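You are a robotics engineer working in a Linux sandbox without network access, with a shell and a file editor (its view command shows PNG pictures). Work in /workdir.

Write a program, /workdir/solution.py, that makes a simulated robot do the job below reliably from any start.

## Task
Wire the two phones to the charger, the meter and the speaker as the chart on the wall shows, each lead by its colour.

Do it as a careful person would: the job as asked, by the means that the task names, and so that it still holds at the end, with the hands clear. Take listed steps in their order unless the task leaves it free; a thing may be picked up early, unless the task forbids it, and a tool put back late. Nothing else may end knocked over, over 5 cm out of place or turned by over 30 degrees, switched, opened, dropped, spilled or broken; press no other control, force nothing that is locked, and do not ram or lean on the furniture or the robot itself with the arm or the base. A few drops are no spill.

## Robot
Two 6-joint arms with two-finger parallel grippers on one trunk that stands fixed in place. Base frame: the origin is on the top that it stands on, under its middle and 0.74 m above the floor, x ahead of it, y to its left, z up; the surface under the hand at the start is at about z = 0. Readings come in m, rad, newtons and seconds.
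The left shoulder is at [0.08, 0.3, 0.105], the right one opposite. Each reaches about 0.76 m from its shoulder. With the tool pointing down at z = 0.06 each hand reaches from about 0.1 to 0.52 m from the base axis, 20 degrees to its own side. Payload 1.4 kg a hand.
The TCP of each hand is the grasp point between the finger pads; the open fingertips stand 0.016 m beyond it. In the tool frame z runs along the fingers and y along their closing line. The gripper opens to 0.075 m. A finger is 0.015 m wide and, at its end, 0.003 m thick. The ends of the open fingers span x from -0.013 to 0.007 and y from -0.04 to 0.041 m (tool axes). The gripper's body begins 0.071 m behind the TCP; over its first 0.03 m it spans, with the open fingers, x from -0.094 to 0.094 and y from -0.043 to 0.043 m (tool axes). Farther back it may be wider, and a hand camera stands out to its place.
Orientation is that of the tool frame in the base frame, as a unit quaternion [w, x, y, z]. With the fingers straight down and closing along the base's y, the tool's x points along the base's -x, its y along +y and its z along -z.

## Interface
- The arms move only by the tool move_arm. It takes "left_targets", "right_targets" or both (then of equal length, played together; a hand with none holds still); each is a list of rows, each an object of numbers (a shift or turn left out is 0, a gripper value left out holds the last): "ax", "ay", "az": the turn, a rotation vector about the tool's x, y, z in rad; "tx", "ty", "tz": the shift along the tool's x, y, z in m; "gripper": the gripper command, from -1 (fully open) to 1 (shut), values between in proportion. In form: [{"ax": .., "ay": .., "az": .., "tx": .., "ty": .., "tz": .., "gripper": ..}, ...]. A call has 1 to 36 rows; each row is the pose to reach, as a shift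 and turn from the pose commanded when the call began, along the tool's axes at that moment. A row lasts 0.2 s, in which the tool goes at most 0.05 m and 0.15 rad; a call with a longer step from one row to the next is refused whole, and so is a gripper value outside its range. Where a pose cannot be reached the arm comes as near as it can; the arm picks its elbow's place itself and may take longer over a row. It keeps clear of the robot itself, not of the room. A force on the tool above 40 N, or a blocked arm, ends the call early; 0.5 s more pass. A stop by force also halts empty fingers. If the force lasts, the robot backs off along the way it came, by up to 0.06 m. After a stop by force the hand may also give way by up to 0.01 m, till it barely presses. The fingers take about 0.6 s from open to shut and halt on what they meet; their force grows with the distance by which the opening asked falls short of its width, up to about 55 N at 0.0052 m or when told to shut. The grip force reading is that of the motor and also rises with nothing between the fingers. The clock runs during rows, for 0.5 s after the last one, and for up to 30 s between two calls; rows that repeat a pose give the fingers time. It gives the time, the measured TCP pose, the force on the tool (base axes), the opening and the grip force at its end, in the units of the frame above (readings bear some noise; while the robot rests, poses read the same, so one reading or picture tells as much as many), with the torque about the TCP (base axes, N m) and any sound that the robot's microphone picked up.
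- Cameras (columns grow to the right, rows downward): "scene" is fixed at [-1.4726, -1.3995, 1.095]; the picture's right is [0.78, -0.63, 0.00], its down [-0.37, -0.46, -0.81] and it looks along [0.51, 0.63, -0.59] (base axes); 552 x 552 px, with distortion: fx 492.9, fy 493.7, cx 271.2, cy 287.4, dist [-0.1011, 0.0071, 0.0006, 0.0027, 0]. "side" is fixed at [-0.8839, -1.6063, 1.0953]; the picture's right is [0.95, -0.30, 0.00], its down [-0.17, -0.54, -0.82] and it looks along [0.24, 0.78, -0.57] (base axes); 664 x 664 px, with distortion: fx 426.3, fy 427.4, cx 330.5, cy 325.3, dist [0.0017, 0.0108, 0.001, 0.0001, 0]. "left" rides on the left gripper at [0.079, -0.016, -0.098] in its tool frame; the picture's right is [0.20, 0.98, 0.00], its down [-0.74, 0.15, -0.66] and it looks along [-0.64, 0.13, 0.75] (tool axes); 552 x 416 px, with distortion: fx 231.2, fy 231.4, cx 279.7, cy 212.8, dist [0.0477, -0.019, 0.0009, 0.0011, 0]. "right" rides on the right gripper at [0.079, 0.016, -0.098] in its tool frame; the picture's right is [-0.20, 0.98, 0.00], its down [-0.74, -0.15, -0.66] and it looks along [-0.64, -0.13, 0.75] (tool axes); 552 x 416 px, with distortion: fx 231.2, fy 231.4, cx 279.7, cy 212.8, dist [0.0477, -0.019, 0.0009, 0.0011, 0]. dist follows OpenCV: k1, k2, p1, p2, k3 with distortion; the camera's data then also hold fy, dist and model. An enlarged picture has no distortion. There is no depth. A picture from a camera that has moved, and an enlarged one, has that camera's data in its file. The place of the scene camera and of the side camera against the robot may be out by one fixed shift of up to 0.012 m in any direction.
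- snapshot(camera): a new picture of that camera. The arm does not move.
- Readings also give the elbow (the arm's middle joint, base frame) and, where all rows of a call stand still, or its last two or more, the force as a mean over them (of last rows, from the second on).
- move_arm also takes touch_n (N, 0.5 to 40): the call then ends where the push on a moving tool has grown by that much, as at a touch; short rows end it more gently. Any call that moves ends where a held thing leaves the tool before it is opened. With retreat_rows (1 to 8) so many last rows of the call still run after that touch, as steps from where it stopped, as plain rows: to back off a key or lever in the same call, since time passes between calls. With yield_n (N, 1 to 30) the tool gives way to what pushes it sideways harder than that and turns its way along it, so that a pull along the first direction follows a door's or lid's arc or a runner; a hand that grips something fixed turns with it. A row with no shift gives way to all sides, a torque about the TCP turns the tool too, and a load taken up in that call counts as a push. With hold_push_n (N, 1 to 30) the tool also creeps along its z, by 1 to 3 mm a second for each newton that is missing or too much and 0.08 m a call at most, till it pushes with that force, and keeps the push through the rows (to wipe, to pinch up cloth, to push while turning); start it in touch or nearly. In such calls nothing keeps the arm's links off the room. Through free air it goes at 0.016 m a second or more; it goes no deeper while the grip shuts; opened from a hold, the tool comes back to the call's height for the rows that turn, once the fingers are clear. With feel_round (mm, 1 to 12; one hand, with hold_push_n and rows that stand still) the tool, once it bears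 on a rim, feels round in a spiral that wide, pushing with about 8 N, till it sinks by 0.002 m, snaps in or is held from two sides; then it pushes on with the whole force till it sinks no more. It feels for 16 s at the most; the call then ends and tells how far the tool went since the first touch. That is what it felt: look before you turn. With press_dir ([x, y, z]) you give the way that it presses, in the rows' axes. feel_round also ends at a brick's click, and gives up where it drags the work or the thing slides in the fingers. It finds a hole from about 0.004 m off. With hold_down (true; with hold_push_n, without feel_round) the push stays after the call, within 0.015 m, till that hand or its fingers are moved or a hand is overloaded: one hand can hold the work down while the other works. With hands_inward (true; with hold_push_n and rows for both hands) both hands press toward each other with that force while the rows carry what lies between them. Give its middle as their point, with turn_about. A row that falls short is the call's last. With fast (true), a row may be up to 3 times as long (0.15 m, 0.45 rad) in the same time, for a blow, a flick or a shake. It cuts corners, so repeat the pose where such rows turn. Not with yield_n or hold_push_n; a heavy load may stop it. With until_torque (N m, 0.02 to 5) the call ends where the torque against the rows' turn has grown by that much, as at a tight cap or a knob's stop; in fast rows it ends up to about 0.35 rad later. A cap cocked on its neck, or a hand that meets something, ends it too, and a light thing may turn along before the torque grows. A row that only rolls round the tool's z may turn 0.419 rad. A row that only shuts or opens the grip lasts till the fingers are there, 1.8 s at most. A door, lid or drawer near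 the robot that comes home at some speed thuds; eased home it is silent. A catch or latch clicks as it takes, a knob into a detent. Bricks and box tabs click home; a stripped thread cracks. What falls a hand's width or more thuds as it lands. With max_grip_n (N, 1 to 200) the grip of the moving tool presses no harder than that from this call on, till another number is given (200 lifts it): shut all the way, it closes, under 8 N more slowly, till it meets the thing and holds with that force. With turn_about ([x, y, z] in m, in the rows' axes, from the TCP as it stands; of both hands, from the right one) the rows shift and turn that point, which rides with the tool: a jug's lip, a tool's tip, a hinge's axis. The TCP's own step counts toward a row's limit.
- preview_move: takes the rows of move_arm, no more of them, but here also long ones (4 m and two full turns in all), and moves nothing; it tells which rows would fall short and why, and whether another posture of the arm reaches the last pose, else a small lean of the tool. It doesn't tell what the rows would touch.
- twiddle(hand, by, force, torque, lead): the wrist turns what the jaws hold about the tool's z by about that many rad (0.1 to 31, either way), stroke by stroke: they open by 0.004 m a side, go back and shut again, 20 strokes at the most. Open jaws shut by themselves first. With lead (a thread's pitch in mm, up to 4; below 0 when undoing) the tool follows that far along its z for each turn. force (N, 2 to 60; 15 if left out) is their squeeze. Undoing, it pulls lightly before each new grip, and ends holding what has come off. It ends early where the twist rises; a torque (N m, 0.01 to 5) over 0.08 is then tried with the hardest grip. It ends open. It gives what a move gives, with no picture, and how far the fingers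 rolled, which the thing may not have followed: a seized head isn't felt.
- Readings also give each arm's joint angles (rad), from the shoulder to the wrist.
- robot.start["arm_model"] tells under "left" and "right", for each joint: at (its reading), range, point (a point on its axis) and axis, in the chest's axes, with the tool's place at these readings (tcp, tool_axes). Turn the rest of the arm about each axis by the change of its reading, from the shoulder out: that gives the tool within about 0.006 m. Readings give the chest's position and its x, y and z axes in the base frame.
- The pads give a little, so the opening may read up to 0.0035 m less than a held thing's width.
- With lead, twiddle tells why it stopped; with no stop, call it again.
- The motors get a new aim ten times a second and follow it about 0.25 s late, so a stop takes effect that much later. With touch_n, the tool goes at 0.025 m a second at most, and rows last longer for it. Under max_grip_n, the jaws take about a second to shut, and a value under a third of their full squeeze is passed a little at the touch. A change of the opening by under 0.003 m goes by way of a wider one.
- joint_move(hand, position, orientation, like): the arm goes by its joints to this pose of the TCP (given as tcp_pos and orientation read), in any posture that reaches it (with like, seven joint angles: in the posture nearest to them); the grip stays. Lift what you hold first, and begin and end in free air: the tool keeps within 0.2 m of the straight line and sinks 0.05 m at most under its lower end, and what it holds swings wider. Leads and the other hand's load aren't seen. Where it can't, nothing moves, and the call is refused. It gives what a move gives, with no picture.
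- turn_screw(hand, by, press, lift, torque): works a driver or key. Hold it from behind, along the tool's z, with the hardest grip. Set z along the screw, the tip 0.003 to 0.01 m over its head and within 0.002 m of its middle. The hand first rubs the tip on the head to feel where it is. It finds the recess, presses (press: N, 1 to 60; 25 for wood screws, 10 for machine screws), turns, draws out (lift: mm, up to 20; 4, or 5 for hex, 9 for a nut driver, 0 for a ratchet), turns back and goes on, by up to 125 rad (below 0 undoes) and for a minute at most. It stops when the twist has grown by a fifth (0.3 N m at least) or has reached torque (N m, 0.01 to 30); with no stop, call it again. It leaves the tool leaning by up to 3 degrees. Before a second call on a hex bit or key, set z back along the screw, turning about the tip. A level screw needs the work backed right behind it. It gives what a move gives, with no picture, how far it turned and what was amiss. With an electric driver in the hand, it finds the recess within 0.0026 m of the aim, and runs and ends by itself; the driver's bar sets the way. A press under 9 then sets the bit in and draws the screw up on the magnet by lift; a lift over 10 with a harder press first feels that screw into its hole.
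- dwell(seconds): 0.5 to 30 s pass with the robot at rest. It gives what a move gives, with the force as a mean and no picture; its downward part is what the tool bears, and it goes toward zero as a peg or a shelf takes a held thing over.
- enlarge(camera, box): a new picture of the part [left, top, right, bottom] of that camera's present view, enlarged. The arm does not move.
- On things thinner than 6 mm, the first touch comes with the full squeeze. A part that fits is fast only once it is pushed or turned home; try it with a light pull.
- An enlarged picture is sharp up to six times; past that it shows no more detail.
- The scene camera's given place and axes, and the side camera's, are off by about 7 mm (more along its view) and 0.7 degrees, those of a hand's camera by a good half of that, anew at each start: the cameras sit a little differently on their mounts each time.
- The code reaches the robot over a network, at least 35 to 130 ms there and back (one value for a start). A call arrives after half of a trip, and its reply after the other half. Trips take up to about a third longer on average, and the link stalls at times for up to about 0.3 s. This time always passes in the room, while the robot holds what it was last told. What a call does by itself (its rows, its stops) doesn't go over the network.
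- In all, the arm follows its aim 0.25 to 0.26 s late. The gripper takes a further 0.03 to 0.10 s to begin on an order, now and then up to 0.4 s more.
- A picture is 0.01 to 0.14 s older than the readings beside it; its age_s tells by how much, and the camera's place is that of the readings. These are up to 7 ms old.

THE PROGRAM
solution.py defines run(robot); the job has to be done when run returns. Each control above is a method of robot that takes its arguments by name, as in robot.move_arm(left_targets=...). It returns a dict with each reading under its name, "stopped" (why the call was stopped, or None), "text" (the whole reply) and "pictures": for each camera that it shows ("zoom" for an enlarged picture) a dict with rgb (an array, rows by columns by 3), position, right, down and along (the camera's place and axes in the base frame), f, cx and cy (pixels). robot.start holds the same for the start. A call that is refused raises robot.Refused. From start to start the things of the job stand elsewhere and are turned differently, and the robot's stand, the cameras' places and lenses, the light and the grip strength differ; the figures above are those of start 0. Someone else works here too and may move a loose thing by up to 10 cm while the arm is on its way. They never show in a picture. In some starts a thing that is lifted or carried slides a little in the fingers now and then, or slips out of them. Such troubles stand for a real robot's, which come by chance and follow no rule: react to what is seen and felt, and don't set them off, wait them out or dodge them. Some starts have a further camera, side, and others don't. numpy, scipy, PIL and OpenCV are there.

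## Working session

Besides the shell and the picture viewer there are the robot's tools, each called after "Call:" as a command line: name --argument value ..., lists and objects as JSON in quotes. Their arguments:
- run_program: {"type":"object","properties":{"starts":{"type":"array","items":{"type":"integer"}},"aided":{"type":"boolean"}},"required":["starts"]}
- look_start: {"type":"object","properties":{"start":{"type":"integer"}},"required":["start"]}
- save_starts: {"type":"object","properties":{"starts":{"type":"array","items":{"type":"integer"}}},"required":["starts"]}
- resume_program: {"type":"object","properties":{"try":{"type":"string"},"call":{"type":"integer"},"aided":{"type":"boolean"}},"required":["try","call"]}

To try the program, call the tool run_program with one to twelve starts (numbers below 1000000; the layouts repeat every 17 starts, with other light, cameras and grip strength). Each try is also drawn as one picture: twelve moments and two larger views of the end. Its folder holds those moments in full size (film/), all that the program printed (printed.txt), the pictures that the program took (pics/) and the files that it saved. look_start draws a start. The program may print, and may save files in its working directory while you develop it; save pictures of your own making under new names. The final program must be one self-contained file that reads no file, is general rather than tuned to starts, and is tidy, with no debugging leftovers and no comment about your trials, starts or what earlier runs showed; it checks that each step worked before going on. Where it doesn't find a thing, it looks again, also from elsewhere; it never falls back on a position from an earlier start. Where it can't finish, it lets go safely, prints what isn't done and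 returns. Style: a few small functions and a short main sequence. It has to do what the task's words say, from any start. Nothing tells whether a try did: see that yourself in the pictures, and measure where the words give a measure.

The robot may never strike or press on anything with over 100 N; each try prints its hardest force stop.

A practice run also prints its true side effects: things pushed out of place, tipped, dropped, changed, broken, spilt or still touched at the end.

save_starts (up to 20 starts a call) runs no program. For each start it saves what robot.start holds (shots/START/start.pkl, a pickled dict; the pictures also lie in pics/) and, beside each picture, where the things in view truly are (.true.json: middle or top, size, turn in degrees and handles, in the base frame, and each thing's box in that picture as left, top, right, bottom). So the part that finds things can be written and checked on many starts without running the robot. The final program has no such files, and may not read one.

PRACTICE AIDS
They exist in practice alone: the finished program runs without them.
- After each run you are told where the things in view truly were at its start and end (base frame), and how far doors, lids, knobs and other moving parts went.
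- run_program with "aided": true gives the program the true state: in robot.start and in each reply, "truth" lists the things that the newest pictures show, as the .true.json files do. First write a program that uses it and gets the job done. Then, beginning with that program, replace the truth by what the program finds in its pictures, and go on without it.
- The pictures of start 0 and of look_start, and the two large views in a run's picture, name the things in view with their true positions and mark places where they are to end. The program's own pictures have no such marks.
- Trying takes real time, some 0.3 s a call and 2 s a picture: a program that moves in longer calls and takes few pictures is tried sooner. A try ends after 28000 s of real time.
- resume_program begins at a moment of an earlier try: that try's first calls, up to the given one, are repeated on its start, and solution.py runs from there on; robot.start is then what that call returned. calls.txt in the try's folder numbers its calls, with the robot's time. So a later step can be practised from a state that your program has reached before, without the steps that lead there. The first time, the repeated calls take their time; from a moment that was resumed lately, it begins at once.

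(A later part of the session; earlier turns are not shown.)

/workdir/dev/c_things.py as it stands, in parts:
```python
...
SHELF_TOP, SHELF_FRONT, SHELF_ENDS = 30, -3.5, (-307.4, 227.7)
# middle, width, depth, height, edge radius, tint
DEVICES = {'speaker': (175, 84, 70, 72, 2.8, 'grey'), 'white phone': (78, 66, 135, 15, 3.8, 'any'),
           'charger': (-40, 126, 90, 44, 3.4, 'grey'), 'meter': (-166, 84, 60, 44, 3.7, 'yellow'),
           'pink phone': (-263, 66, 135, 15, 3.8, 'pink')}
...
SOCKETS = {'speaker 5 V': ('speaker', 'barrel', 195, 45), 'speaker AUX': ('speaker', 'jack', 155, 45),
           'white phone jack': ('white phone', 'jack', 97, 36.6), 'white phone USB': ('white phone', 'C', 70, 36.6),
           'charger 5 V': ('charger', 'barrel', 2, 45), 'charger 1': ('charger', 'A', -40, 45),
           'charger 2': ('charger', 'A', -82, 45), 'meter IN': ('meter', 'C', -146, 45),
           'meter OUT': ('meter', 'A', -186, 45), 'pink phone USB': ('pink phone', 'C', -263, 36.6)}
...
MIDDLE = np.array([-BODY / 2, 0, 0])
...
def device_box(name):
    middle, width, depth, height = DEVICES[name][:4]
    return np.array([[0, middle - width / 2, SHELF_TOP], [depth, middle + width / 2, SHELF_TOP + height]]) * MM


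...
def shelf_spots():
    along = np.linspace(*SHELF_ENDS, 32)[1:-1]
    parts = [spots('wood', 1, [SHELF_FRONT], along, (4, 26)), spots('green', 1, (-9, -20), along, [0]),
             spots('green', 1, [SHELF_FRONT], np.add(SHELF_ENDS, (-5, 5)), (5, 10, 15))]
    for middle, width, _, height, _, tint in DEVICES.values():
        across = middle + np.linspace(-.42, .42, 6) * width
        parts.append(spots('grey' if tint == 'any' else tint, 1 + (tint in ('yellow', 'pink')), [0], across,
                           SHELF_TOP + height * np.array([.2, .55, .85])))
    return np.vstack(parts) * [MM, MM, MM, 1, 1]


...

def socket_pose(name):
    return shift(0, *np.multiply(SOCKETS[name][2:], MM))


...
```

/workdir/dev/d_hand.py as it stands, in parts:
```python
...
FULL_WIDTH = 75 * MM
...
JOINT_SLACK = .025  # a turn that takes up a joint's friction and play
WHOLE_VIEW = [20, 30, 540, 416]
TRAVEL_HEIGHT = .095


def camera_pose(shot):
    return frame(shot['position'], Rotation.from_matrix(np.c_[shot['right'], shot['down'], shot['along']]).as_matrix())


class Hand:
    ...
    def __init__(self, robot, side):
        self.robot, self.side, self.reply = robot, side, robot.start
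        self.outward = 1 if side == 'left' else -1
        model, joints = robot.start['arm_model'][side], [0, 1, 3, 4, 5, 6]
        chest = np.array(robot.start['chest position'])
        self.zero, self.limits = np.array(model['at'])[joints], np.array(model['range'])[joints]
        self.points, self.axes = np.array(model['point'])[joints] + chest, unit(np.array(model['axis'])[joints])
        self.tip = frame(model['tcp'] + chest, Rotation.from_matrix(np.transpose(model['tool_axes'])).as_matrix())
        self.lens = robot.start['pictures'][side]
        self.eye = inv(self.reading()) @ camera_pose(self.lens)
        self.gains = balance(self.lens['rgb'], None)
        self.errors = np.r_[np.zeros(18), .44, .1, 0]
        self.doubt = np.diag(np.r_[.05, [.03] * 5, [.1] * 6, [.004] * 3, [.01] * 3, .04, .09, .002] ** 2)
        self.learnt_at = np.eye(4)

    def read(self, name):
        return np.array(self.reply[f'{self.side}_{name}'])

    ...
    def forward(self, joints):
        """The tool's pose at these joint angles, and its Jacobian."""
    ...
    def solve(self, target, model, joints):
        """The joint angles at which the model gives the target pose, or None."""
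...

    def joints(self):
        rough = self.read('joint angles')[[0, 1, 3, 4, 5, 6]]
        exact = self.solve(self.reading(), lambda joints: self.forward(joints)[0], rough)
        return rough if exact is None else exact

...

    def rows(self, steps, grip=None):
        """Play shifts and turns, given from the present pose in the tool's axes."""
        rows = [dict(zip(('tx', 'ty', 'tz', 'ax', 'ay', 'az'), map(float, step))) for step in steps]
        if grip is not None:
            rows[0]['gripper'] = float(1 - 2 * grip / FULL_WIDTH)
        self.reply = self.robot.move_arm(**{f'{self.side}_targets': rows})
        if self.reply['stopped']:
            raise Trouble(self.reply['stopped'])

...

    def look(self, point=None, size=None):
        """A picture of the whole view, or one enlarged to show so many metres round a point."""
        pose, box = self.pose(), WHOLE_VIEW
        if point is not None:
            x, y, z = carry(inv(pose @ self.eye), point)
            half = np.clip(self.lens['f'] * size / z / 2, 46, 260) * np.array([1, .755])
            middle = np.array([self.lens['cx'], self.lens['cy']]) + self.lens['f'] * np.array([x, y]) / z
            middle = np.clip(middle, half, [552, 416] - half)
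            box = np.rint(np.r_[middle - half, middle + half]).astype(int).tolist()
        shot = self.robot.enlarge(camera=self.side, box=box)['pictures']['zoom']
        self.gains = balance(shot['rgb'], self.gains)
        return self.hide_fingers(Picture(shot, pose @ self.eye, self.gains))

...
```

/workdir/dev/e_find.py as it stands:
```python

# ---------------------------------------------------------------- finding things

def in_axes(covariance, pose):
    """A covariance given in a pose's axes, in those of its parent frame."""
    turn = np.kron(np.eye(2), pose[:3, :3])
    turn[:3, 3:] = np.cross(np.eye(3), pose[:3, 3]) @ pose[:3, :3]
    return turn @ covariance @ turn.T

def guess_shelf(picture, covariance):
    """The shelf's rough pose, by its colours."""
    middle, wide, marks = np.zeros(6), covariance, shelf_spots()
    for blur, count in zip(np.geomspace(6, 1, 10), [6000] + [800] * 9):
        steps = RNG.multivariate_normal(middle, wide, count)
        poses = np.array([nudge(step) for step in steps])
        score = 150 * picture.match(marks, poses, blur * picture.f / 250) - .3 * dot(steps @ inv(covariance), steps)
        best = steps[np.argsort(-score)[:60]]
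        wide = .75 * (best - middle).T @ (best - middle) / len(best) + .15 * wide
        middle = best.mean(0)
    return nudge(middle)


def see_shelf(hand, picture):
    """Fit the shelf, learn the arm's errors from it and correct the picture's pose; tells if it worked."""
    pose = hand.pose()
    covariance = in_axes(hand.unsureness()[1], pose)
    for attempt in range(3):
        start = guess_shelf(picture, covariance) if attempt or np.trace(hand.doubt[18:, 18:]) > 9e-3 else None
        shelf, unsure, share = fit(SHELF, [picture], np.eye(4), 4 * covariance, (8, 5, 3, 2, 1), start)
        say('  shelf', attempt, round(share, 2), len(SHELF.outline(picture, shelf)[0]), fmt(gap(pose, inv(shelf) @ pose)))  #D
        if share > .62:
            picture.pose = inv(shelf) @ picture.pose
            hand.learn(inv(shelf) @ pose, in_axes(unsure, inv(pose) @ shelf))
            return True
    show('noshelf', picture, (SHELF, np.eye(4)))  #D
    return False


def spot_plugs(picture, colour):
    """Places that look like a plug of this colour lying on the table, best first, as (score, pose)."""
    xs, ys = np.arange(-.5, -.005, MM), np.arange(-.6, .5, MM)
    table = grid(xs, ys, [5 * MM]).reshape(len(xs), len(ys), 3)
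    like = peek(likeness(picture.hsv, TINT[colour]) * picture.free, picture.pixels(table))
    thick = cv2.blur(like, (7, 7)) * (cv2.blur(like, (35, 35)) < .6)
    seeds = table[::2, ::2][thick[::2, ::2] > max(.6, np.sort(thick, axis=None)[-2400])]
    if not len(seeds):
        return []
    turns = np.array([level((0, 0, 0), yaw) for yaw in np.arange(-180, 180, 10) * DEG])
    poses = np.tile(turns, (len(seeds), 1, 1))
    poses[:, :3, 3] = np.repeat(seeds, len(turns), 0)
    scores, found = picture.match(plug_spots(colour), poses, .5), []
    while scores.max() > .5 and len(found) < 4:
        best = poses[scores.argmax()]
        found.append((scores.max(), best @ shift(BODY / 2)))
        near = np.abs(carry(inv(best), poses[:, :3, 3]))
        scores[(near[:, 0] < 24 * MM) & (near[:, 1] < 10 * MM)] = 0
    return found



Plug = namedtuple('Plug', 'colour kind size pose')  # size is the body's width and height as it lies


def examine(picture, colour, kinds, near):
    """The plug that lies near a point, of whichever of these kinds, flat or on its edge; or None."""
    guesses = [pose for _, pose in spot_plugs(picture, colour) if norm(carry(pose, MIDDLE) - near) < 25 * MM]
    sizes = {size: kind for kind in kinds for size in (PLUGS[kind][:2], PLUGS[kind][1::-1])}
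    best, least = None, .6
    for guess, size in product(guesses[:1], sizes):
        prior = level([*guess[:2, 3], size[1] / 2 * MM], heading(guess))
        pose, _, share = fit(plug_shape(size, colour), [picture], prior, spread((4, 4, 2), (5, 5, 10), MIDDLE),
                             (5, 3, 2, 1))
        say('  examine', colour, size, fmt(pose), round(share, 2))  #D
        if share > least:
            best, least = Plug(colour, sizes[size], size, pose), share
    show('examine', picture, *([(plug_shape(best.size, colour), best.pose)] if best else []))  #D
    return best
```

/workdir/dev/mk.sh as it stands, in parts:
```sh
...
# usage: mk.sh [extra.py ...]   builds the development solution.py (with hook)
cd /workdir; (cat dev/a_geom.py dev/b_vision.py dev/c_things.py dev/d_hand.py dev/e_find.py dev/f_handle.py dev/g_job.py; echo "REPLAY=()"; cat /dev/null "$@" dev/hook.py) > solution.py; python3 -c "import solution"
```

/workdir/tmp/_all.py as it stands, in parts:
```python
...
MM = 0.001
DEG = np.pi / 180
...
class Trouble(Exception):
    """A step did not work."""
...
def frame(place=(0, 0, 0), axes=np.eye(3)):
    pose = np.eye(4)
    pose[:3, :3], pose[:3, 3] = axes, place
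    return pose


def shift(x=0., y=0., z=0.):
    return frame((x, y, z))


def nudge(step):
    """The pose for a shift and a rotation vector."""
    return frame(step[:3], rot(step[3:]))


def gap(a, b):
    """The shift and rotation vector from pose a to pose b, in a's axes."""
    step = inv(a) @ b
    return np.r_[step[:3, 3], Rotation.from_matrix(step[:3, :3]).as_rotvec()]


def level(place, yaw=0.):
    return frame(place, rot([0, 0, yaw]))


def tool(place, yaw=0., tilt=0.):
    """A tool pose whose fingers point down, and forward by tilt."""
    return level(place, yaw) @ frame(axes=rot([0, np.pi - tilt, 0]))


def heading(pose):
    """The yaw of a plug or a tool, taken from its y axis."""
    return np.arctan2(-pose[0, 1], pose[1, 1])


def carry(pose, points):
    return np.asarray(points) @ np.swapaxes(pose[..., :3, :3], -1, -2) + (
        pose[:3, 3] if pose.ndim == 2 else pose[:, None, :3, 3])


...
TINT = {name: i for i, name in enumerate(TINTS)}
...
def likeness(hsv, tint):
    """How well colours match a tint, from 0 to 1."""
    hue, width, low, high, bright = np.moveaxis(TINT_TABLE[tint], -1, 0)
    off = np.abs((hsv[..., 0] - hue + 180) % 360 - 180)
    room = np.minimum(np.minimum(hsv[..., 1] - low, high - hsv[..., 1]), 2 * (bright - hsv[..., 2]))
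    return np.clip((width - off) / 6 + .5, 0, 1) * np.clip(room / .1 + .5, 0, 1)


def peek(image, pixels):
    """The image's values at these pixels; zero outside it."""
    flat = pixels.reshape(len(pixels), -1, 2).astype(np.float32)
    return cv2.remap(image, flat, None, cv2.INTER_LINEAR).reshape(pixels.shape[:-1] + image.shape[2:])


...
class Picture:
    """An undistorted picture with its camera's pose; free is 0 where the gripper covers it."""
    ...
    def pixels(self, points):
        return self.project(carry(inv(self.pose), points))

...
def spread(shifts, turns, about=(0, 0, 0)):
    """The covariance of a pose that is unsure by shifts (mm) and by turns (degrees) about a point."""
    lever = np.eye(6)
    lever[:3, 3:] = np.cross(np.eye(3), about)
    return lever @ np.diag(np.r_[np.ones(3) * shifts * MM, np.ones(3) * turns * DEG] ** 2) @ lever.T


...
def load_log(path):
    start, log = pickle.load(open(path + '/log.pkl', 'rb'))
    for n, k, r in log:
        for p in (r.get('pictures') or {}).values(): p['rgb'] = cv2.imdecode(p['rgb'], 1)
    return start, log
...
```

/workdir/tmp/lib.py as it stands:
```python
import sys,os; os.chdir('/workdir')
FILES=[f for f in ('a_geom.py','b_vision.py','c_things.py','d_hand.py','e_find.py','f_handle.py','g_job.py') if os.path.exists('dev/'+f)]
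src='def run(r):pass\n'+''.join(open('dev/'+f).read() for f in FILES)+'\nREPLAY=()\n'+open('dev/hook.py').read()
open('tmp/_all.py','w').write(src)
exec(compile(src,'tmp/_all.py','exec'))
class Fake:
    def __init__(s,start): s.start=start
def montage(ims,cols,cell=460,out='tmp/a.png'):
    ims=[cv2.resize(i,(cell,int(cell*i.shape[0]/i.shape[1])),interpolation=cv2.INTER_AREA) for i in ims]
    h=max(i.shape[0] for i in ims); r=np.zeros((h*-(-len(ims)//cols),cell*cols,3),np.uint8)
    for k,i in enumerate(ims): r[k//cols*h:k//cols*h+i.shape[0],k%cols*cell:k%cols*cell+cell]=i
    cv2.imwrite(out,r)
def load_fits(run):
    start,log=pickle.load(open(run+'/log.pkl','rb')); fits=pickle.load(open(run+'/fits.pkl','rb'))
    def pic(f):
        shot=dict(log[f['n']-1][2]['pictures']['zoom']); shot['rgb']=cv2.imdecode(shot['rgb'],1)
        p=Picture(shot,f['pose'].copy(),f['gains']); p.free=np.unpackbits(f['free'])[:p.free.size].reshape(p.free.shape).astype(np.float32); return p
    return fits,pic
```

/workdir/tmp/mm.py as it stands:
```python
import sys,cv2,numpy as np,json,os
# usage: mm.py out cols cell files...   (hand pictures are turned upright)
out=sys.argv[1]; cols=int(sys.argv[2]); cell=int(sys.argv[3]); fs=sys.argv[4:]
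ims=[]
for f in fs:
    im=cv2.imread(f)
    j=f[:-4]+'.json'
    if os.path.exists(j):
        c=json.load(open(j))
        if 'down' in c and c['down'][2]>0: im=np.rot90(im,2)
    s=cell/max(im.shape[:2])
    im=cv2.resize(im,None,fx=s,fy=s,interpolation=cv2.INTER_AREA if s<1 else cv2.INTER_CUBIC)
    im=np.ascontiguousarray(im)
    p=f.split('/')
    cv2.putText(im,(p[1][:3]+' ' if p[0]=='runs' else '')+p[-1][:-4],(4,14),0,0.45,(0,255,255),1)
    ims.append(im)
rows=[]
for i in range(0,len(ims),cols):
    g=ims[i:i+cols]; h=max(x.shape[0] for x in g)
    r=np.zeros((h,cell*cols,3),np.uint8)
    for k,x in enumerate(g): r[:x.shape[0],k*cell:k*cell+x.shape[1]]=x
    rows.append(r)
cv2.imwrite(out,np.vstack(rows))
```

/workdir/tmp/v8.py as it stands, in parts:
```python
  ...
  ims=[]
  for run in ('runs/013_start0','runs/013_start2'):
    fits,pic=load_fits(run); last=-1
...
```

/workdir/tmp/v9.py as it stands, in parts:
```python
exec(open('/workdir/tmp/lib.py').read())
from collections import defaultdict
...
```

View /workdir/tmp/m0.png

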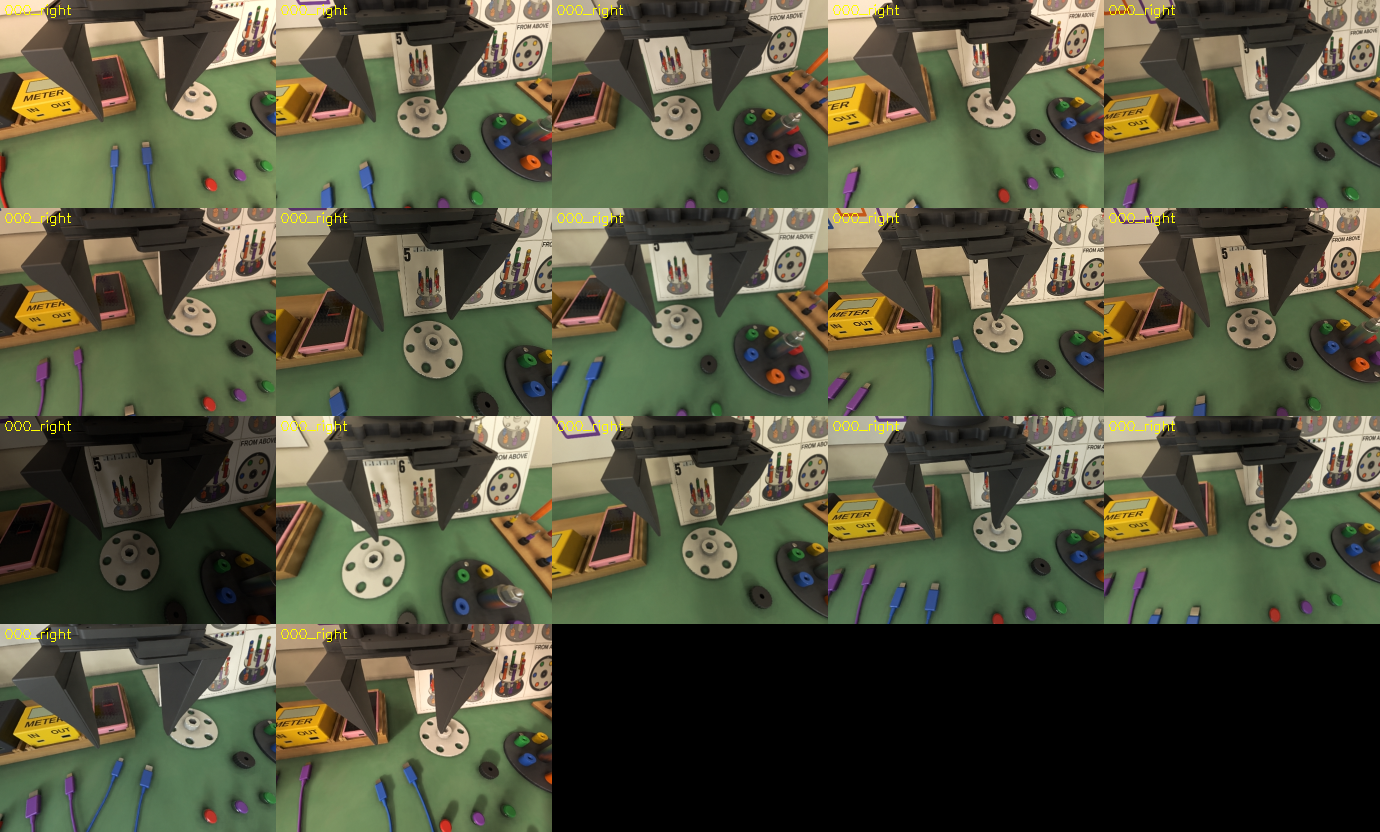

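```bash
cd /workdir && rm -rf dev_old2 && cp -r dev dev_old2 && python3 - <<'E'
s=open('dev/d_hand.py').read()
a=s.index("    def rows(self"); b=s.index("    def look(self")
s=s[:a]+'''    def play(self, path, grip=None, **options):
        """Move as the joints do along a path that begins where they are, while the fingers go to an opening."""
        poses = [self.forward(path[0])[0]]
        for a, b in zip(path, path[1:]):
            count = 1 + int(max(norm(gap(poses[-1], self.forward(b)[0]).reshape(2, 3), axis=1) / LONGEST_ROW))
            poses += [self.forward(joints)[0] for joints in np.linspace(a, b, count + 1)[1:]]
        for i in range(0, len(poses) - 1, 36):
            rows = [dict(zip(ROW_KEYS, gap(poses[i], pose).tolist())) for pose in poses[i + 1:i + 37]]
            if grip is not None:
                rows[0]['gripper'], self.shut = float(1 - 2 * grip / FULL_WIDTH), not grip
            self.reply = self.robot.move_arm(**{f'{self.side}_targets': rows}, **options)
            self.heard += self.reply.get('heard') or ''
            if self.reply['stopped']:
                raise Trouble(self.reply['stopped'])

    def open(self, width):
        self.play([self.joints()] * 3, grip=width)

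    def close(self, force):
        self.play([self.joints()] * 3, grip=0, max_grip_n=force)

    def holds(self):
        return self.shut and self.read('width') > 4 * MM

    def go(self, *targets, stride=35 * MM, grip=None):
        """Move through these poses on straight lines, turning about the vertical the way that the wrist can."""
        path, here = [self.joints()], self.pose()
        for target in targets:
            yaws = np.array([heading(here), heading(target)])
            a, b = (level((0, 0, 0), -yaw) @ frame(axes=pose[:3, :3]) for yaw, pose in zip(yaws, (here, target)))
            way, lean = target[:3, 3] - here[:3, 3], gap(a, b)
            count = int(max(norm(way) / stride, (norm(lean) + np.ptp(yaws)) / (3.7 * stride))) + 1
            for t in np.arange(1, count + 1) / count:
                waypoint = level(here[:3, 3] + t * way, yaws @ [1 - t, t]) @ a @ nudge(t * lean)
                path.append(self.reach(waypoint, path[-1]))
            here = target
        self.play([path[0], *np.clip(path[1:] + path[-1:], *(self.limits + [.02, -.02]).T)], grip)

    def travel(self, *targets, **options):
        """Go up, over to the first pose, down to it and on through the others."""
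        high = [shift(z=TRAVEL_HEIGHT - pose[2, 3]) @ pose for pose in (self.pose(), targets[0])
                if pose[2, 3] < TRAVEL_HEIGHT - .01]
        self.go(*high, *targets, **options)

    def park(self):
        self.travel(tool(np.array([.27, .42 * self.outward, .17]) - self.errors[18:], 0, 25 * DEG))

    def glide(self, step, run_up):
        """Move by a small step, but arrive along run_up, so that every joint's friction acts as last time."""
        joints, pose = self.joints(), self.pose() @ nudge(step)
        end, start = self.reach(pose, joints), self.reach(frame(-run_up) @ pose, joints)
        way = np.copysign(np.maximum(np.abs(end - start), JOINT_SLACK), end - start)
        self.play([joints, *(end - t * way for t in (1, 1, .7, .45, .25, .1, 0, 0))])

'''+s[b:]
s=s.replace('''    def joints(self):''','''    def reach(self, target, joints):
        """The joint angles near these that truly bring the tool to the target."""
        joints = self.solve(target, self.true_pose, joints)
        if joints is None:
            raise Trouble('a place is out of reach')
        return joints

    def joints(self):''')
s=s.replace('''TRAVEL_HEIGHT = .095
''','''TRAVEL_HEIGHT = .095
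ROW_KEYS, LONGEST_ROW = ('tx', 'ty', 'tz', 'ax', 'ay', 'az'), (.046, .138)
''')
s=s.replace('''        self.learnt_at = np.eye(4)
''','''        self.learnt_at, self.shut, self.heard = np.eye(4), False, ''
''')
s=s.replace('''        shot = self.robot.enlarge(camera=self.side, box=box)['pictures']['zoom']
''','''        reply = self.robot.enlarge(camera=self.side, box=box)
        shot = reply['pictures']['zoom']
        self.heard += reply.get('heard') or ''
''')
open('dev/d_hand.py','w').write(s)

s=open('dev/e_find.py').read()
s=s.replace('''# ---------------------------------------------------------------- finding things
''','''# ---------------------------------------------------------------- finding things

LEAD_COLOURS = ('black', 'blue', 'orange', 'purple', 'red')
TABLE = np.moveaxis(np.mgrid[-450:-5, -420:450, 4:5][..., 0], 0, -1) * MM  # a map of it, at the plugs' height
Plug = namedtuple('Plug', 'colour kind size pose')  # size is the body's width and height as it lies

''')
s=s.replace("if share > .62:","if share > .55:")
a=s.index("def spot_plugs"); b=s.index("    if not len(seeds)")
s=s[:a]+'''def read_chart(picture):
    """The colour of each socket's line, or None. Just under the devices the lines run in the sockets' order."""
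    wall = np.moveaxis(np.mgrid[200:201, 350:-400:-1, 0:350][:, 0], 0, -1).swapaxes(0, 1) * MM
    rgb = peek(picture.rgb * picture.free[..., None], picture.pixels(wall))
    hsv = cv2.cvtColor(.8 * rgb / np.float32(np.percentile(rgb[..., 1], 90)), cv2.COLOR_RGB2HSV)
    like = np.array([likeness(hsv, TINT[colour]) for colour in LEAD_COLOURS]) * (hsv[..., 2] > 0)
    votes = Counter()
    for row in np.where(like.max(0) > .4, like.argmax(0), -1):
        lines = [LEAD_COLOURS[i] for i, run in groupby(row) if i >= 0 and 2 < len(list(run)) < 15]
        if sorted(lines) == sorted(2 * LEAD_COLOURS):
            votes[tuple(lines)] += 1
    say('chart', votes)  #D
    return next((dict(zip(SOCKETS, lines)) for lines, count in votes.most_common(1) if count > 3), None)


def spot_plugs(picture, colour):
    """Places that look like a plug of this colour lying on the table, best first, as (score, pose)."""
    like = peek(likeness(picture.hsv, TINT[colour]) * picture.free, picture.pixels(TABLE))
    thick = cv2.blur(like, (7, 7)) * (cv2.blur(like, (35, 35)) < .6)
    seeds = TABLE[::2, ::2][thick[::2, ::2] > max(.6, np.sort(thick, axis=None)[-2400])]
'''+s[b:]
s=s.replace('''


Plug = namedtuple('Plug', 'colour kind size pose')  # size is the body's width and height as it lies


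def examine''','''

def examine''')
s=s.replace("if norm(carry(pose, MIDDLE) - near) < 25 * MM]","if norm(middle(pose) - near) < 25 * MM]")
s=s.replace("spread((4, 4, 2), (5, 5, 10), MIDDLE)","spread((4, 4, 2), (4, 3, 10), MIDDLE)")
s=s.replace('''    middle, wide, marks = np.zeros(6), covariance, shelf_spots()''','''    mean, wide, marks = np.zeros(6), covariance, shelf_spots()''')
s=s.replace("RNG.multivariate_normal(middle, wide, count)","RNG.multivariate_normal(mean, wide, count)").replace("(best - middle).T @ (best - middle)","(best - mean).T @ (best - mean)").replace("        middle = best.mean(0)\n    return nudge(middle)","        mean = best.mean(0)\n    return nudge(mean)")
open('dev/e_find.py','w').write(s)

s=open('dev/c_things.py').read()
s=s.replace('''def socket_pose(name):''','''def middle(pose):
    """The middle of a plug's body."""
    return carry(pose, MIDDLE)


def socket_pose(name):''')
s=s.replace("    middle, width, depth, height = DEVICES[name][:4]\n    return np.array([[0, middle - width / 2, SHELF_TOP], [depth, middle + width / 2, SHELF_TOP + height]]) * MM","    y, width, depth, height = DEVICES[name][:4]\n    return np.array([[0, y - width / 2, SHELF_TOP], [depth, y + width / 2, SHELF_TOP + height]]) * MM")
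s=s.replace("    for middle, width, _, height, _, tint in DEVICES.values():\n        across = middle + ","    for y, width, _, height, _, tint in DEVICES.values():\n        across = y + ").replace("# middle, width, depth","# y of the middle, width, depth")
open('dev/c_things.py','w').write(s)
s=open('dev/d_hand.py').read()
s=s.replace('''            middle = np.array([self.lens['cx'], self.lens['cy']]) + self.lens['f'] * np.array([x, y]) / z
            middle = np.clip(middle, half, [552, 416] - half)
            box = np.rint(np.r_[middle - half, middle + half]).astype(int).tolist()''','''            centre = np.array([self.lens['cx'], self.lens['cy']]) + self.lens['f'] * np.array([x, y]) / z
            centre = np.clip(centre, half, [552, 416] - half)
            box = np.rint(np.r_[centre - half, centre + half]).astype(int).tolist()''')
open('dev/d_hand.py','w').write(s)
E
cat > tmp/c1.py <<'E'
exec(open('/workdir/tmp/lib.py').read())
say=print
for run in ('runs/013_start0','runs/013_start2'):
    start,log=load_log(run); fits,pic=load_fits(run)
    f=[f for f in fits if f['n']<31][-1]
    r=log[f['n']-1][2]['pictures']['zoom']
    corr=inv(f['result'][0])@f['pose']@inv(camera_pose(r))
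    for n in (31,32):
        shot=log[n-1][2]['pictures']['zoom']; p=Picture(shot,corr@camera_pose(shot),f['gains'])
        t=time.time(); print(read_chart(p),time.time()-t)
        wall = np.moveaxis(np.mgrid[200:201, 350:-400:-1, 0:350][:, 0], 0, -1).swapaxes(0, 1) * MM
        rgb=peek(p.rgb,p.pixels(wall)); cv2.imwrite('tmp/w%s%d.png'%(run[-1],n),(np.clip(rgb/np.percentile(rgb[...,1],90)*.8,0,1)*255)[::-1,:,::-1])
E
python3 tmp/c1.py; python3 tmp/mm.py tmp/m0.png 2 690 tmp/w03*.png tmp/w23*.png
```

```text
chart Counter({('red', 'black', 'black', 'blue', 'red', 'blue', 'orange', 'orange', 'purple', 'purple'): 4})
{'speaker 5 V': 'red', 'speaker AUX': 'black', 'white phone jack': 'black', 'white phone USB': 'blue', 'charger 5 V': 'red', 'charger 1': 'blue', 'charger 2': 'orange', 'meter IN': 'orange', 'meter OUT': 'purple', 'pink phone USB': 'purple'} 0.15255212783813477
chart Counter({('red', 'black', 'black', 'blue', 'red', 'blue', 'orange', 'orange', 'purple', 'purple'): 29})
{'speaker 5 V': 'red', 'speaker AUX': 'black', 'white phone jack': 'black', 'white phone USB': 'blue', 'charger 5 V': 'red', 'charger 1': 'blue', 'charger 2': 'orange', 'meter IN': 'orange', 'meter OUT': 'purple', 'pink phone USB': 'purple'} 0.1323864459991455
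chart Counter({('red', 'black', 'black', 'blue', 'red', 'blue', 'orange', 'orange', 'purple', 'purple'): 1})
None 0.09136819839477539
chart Counter({('red', 'black', 'black', 'blue', 'red', 'blue', 'orange', 'orange', 'purple', 'purple'): 26})
{'speaker 5 V': 'red', 'speaker AUX': 'black', 'white phone jack': 'black', 'white phone USB': 'blue', 'charger 5 V': 'red', 'charger 1': 'blue', 'charger 2': 'orange', 'meter IN': 'orange', 'meter OUT': 'purple', 'pink phone USB': 'purple'} 0.07488489151000977[ WARN:0@1.040] global loadsave.cpp:1063 imwrite_ Unsupported depth image for selected encoder is fallbacked to CV_8U.
```

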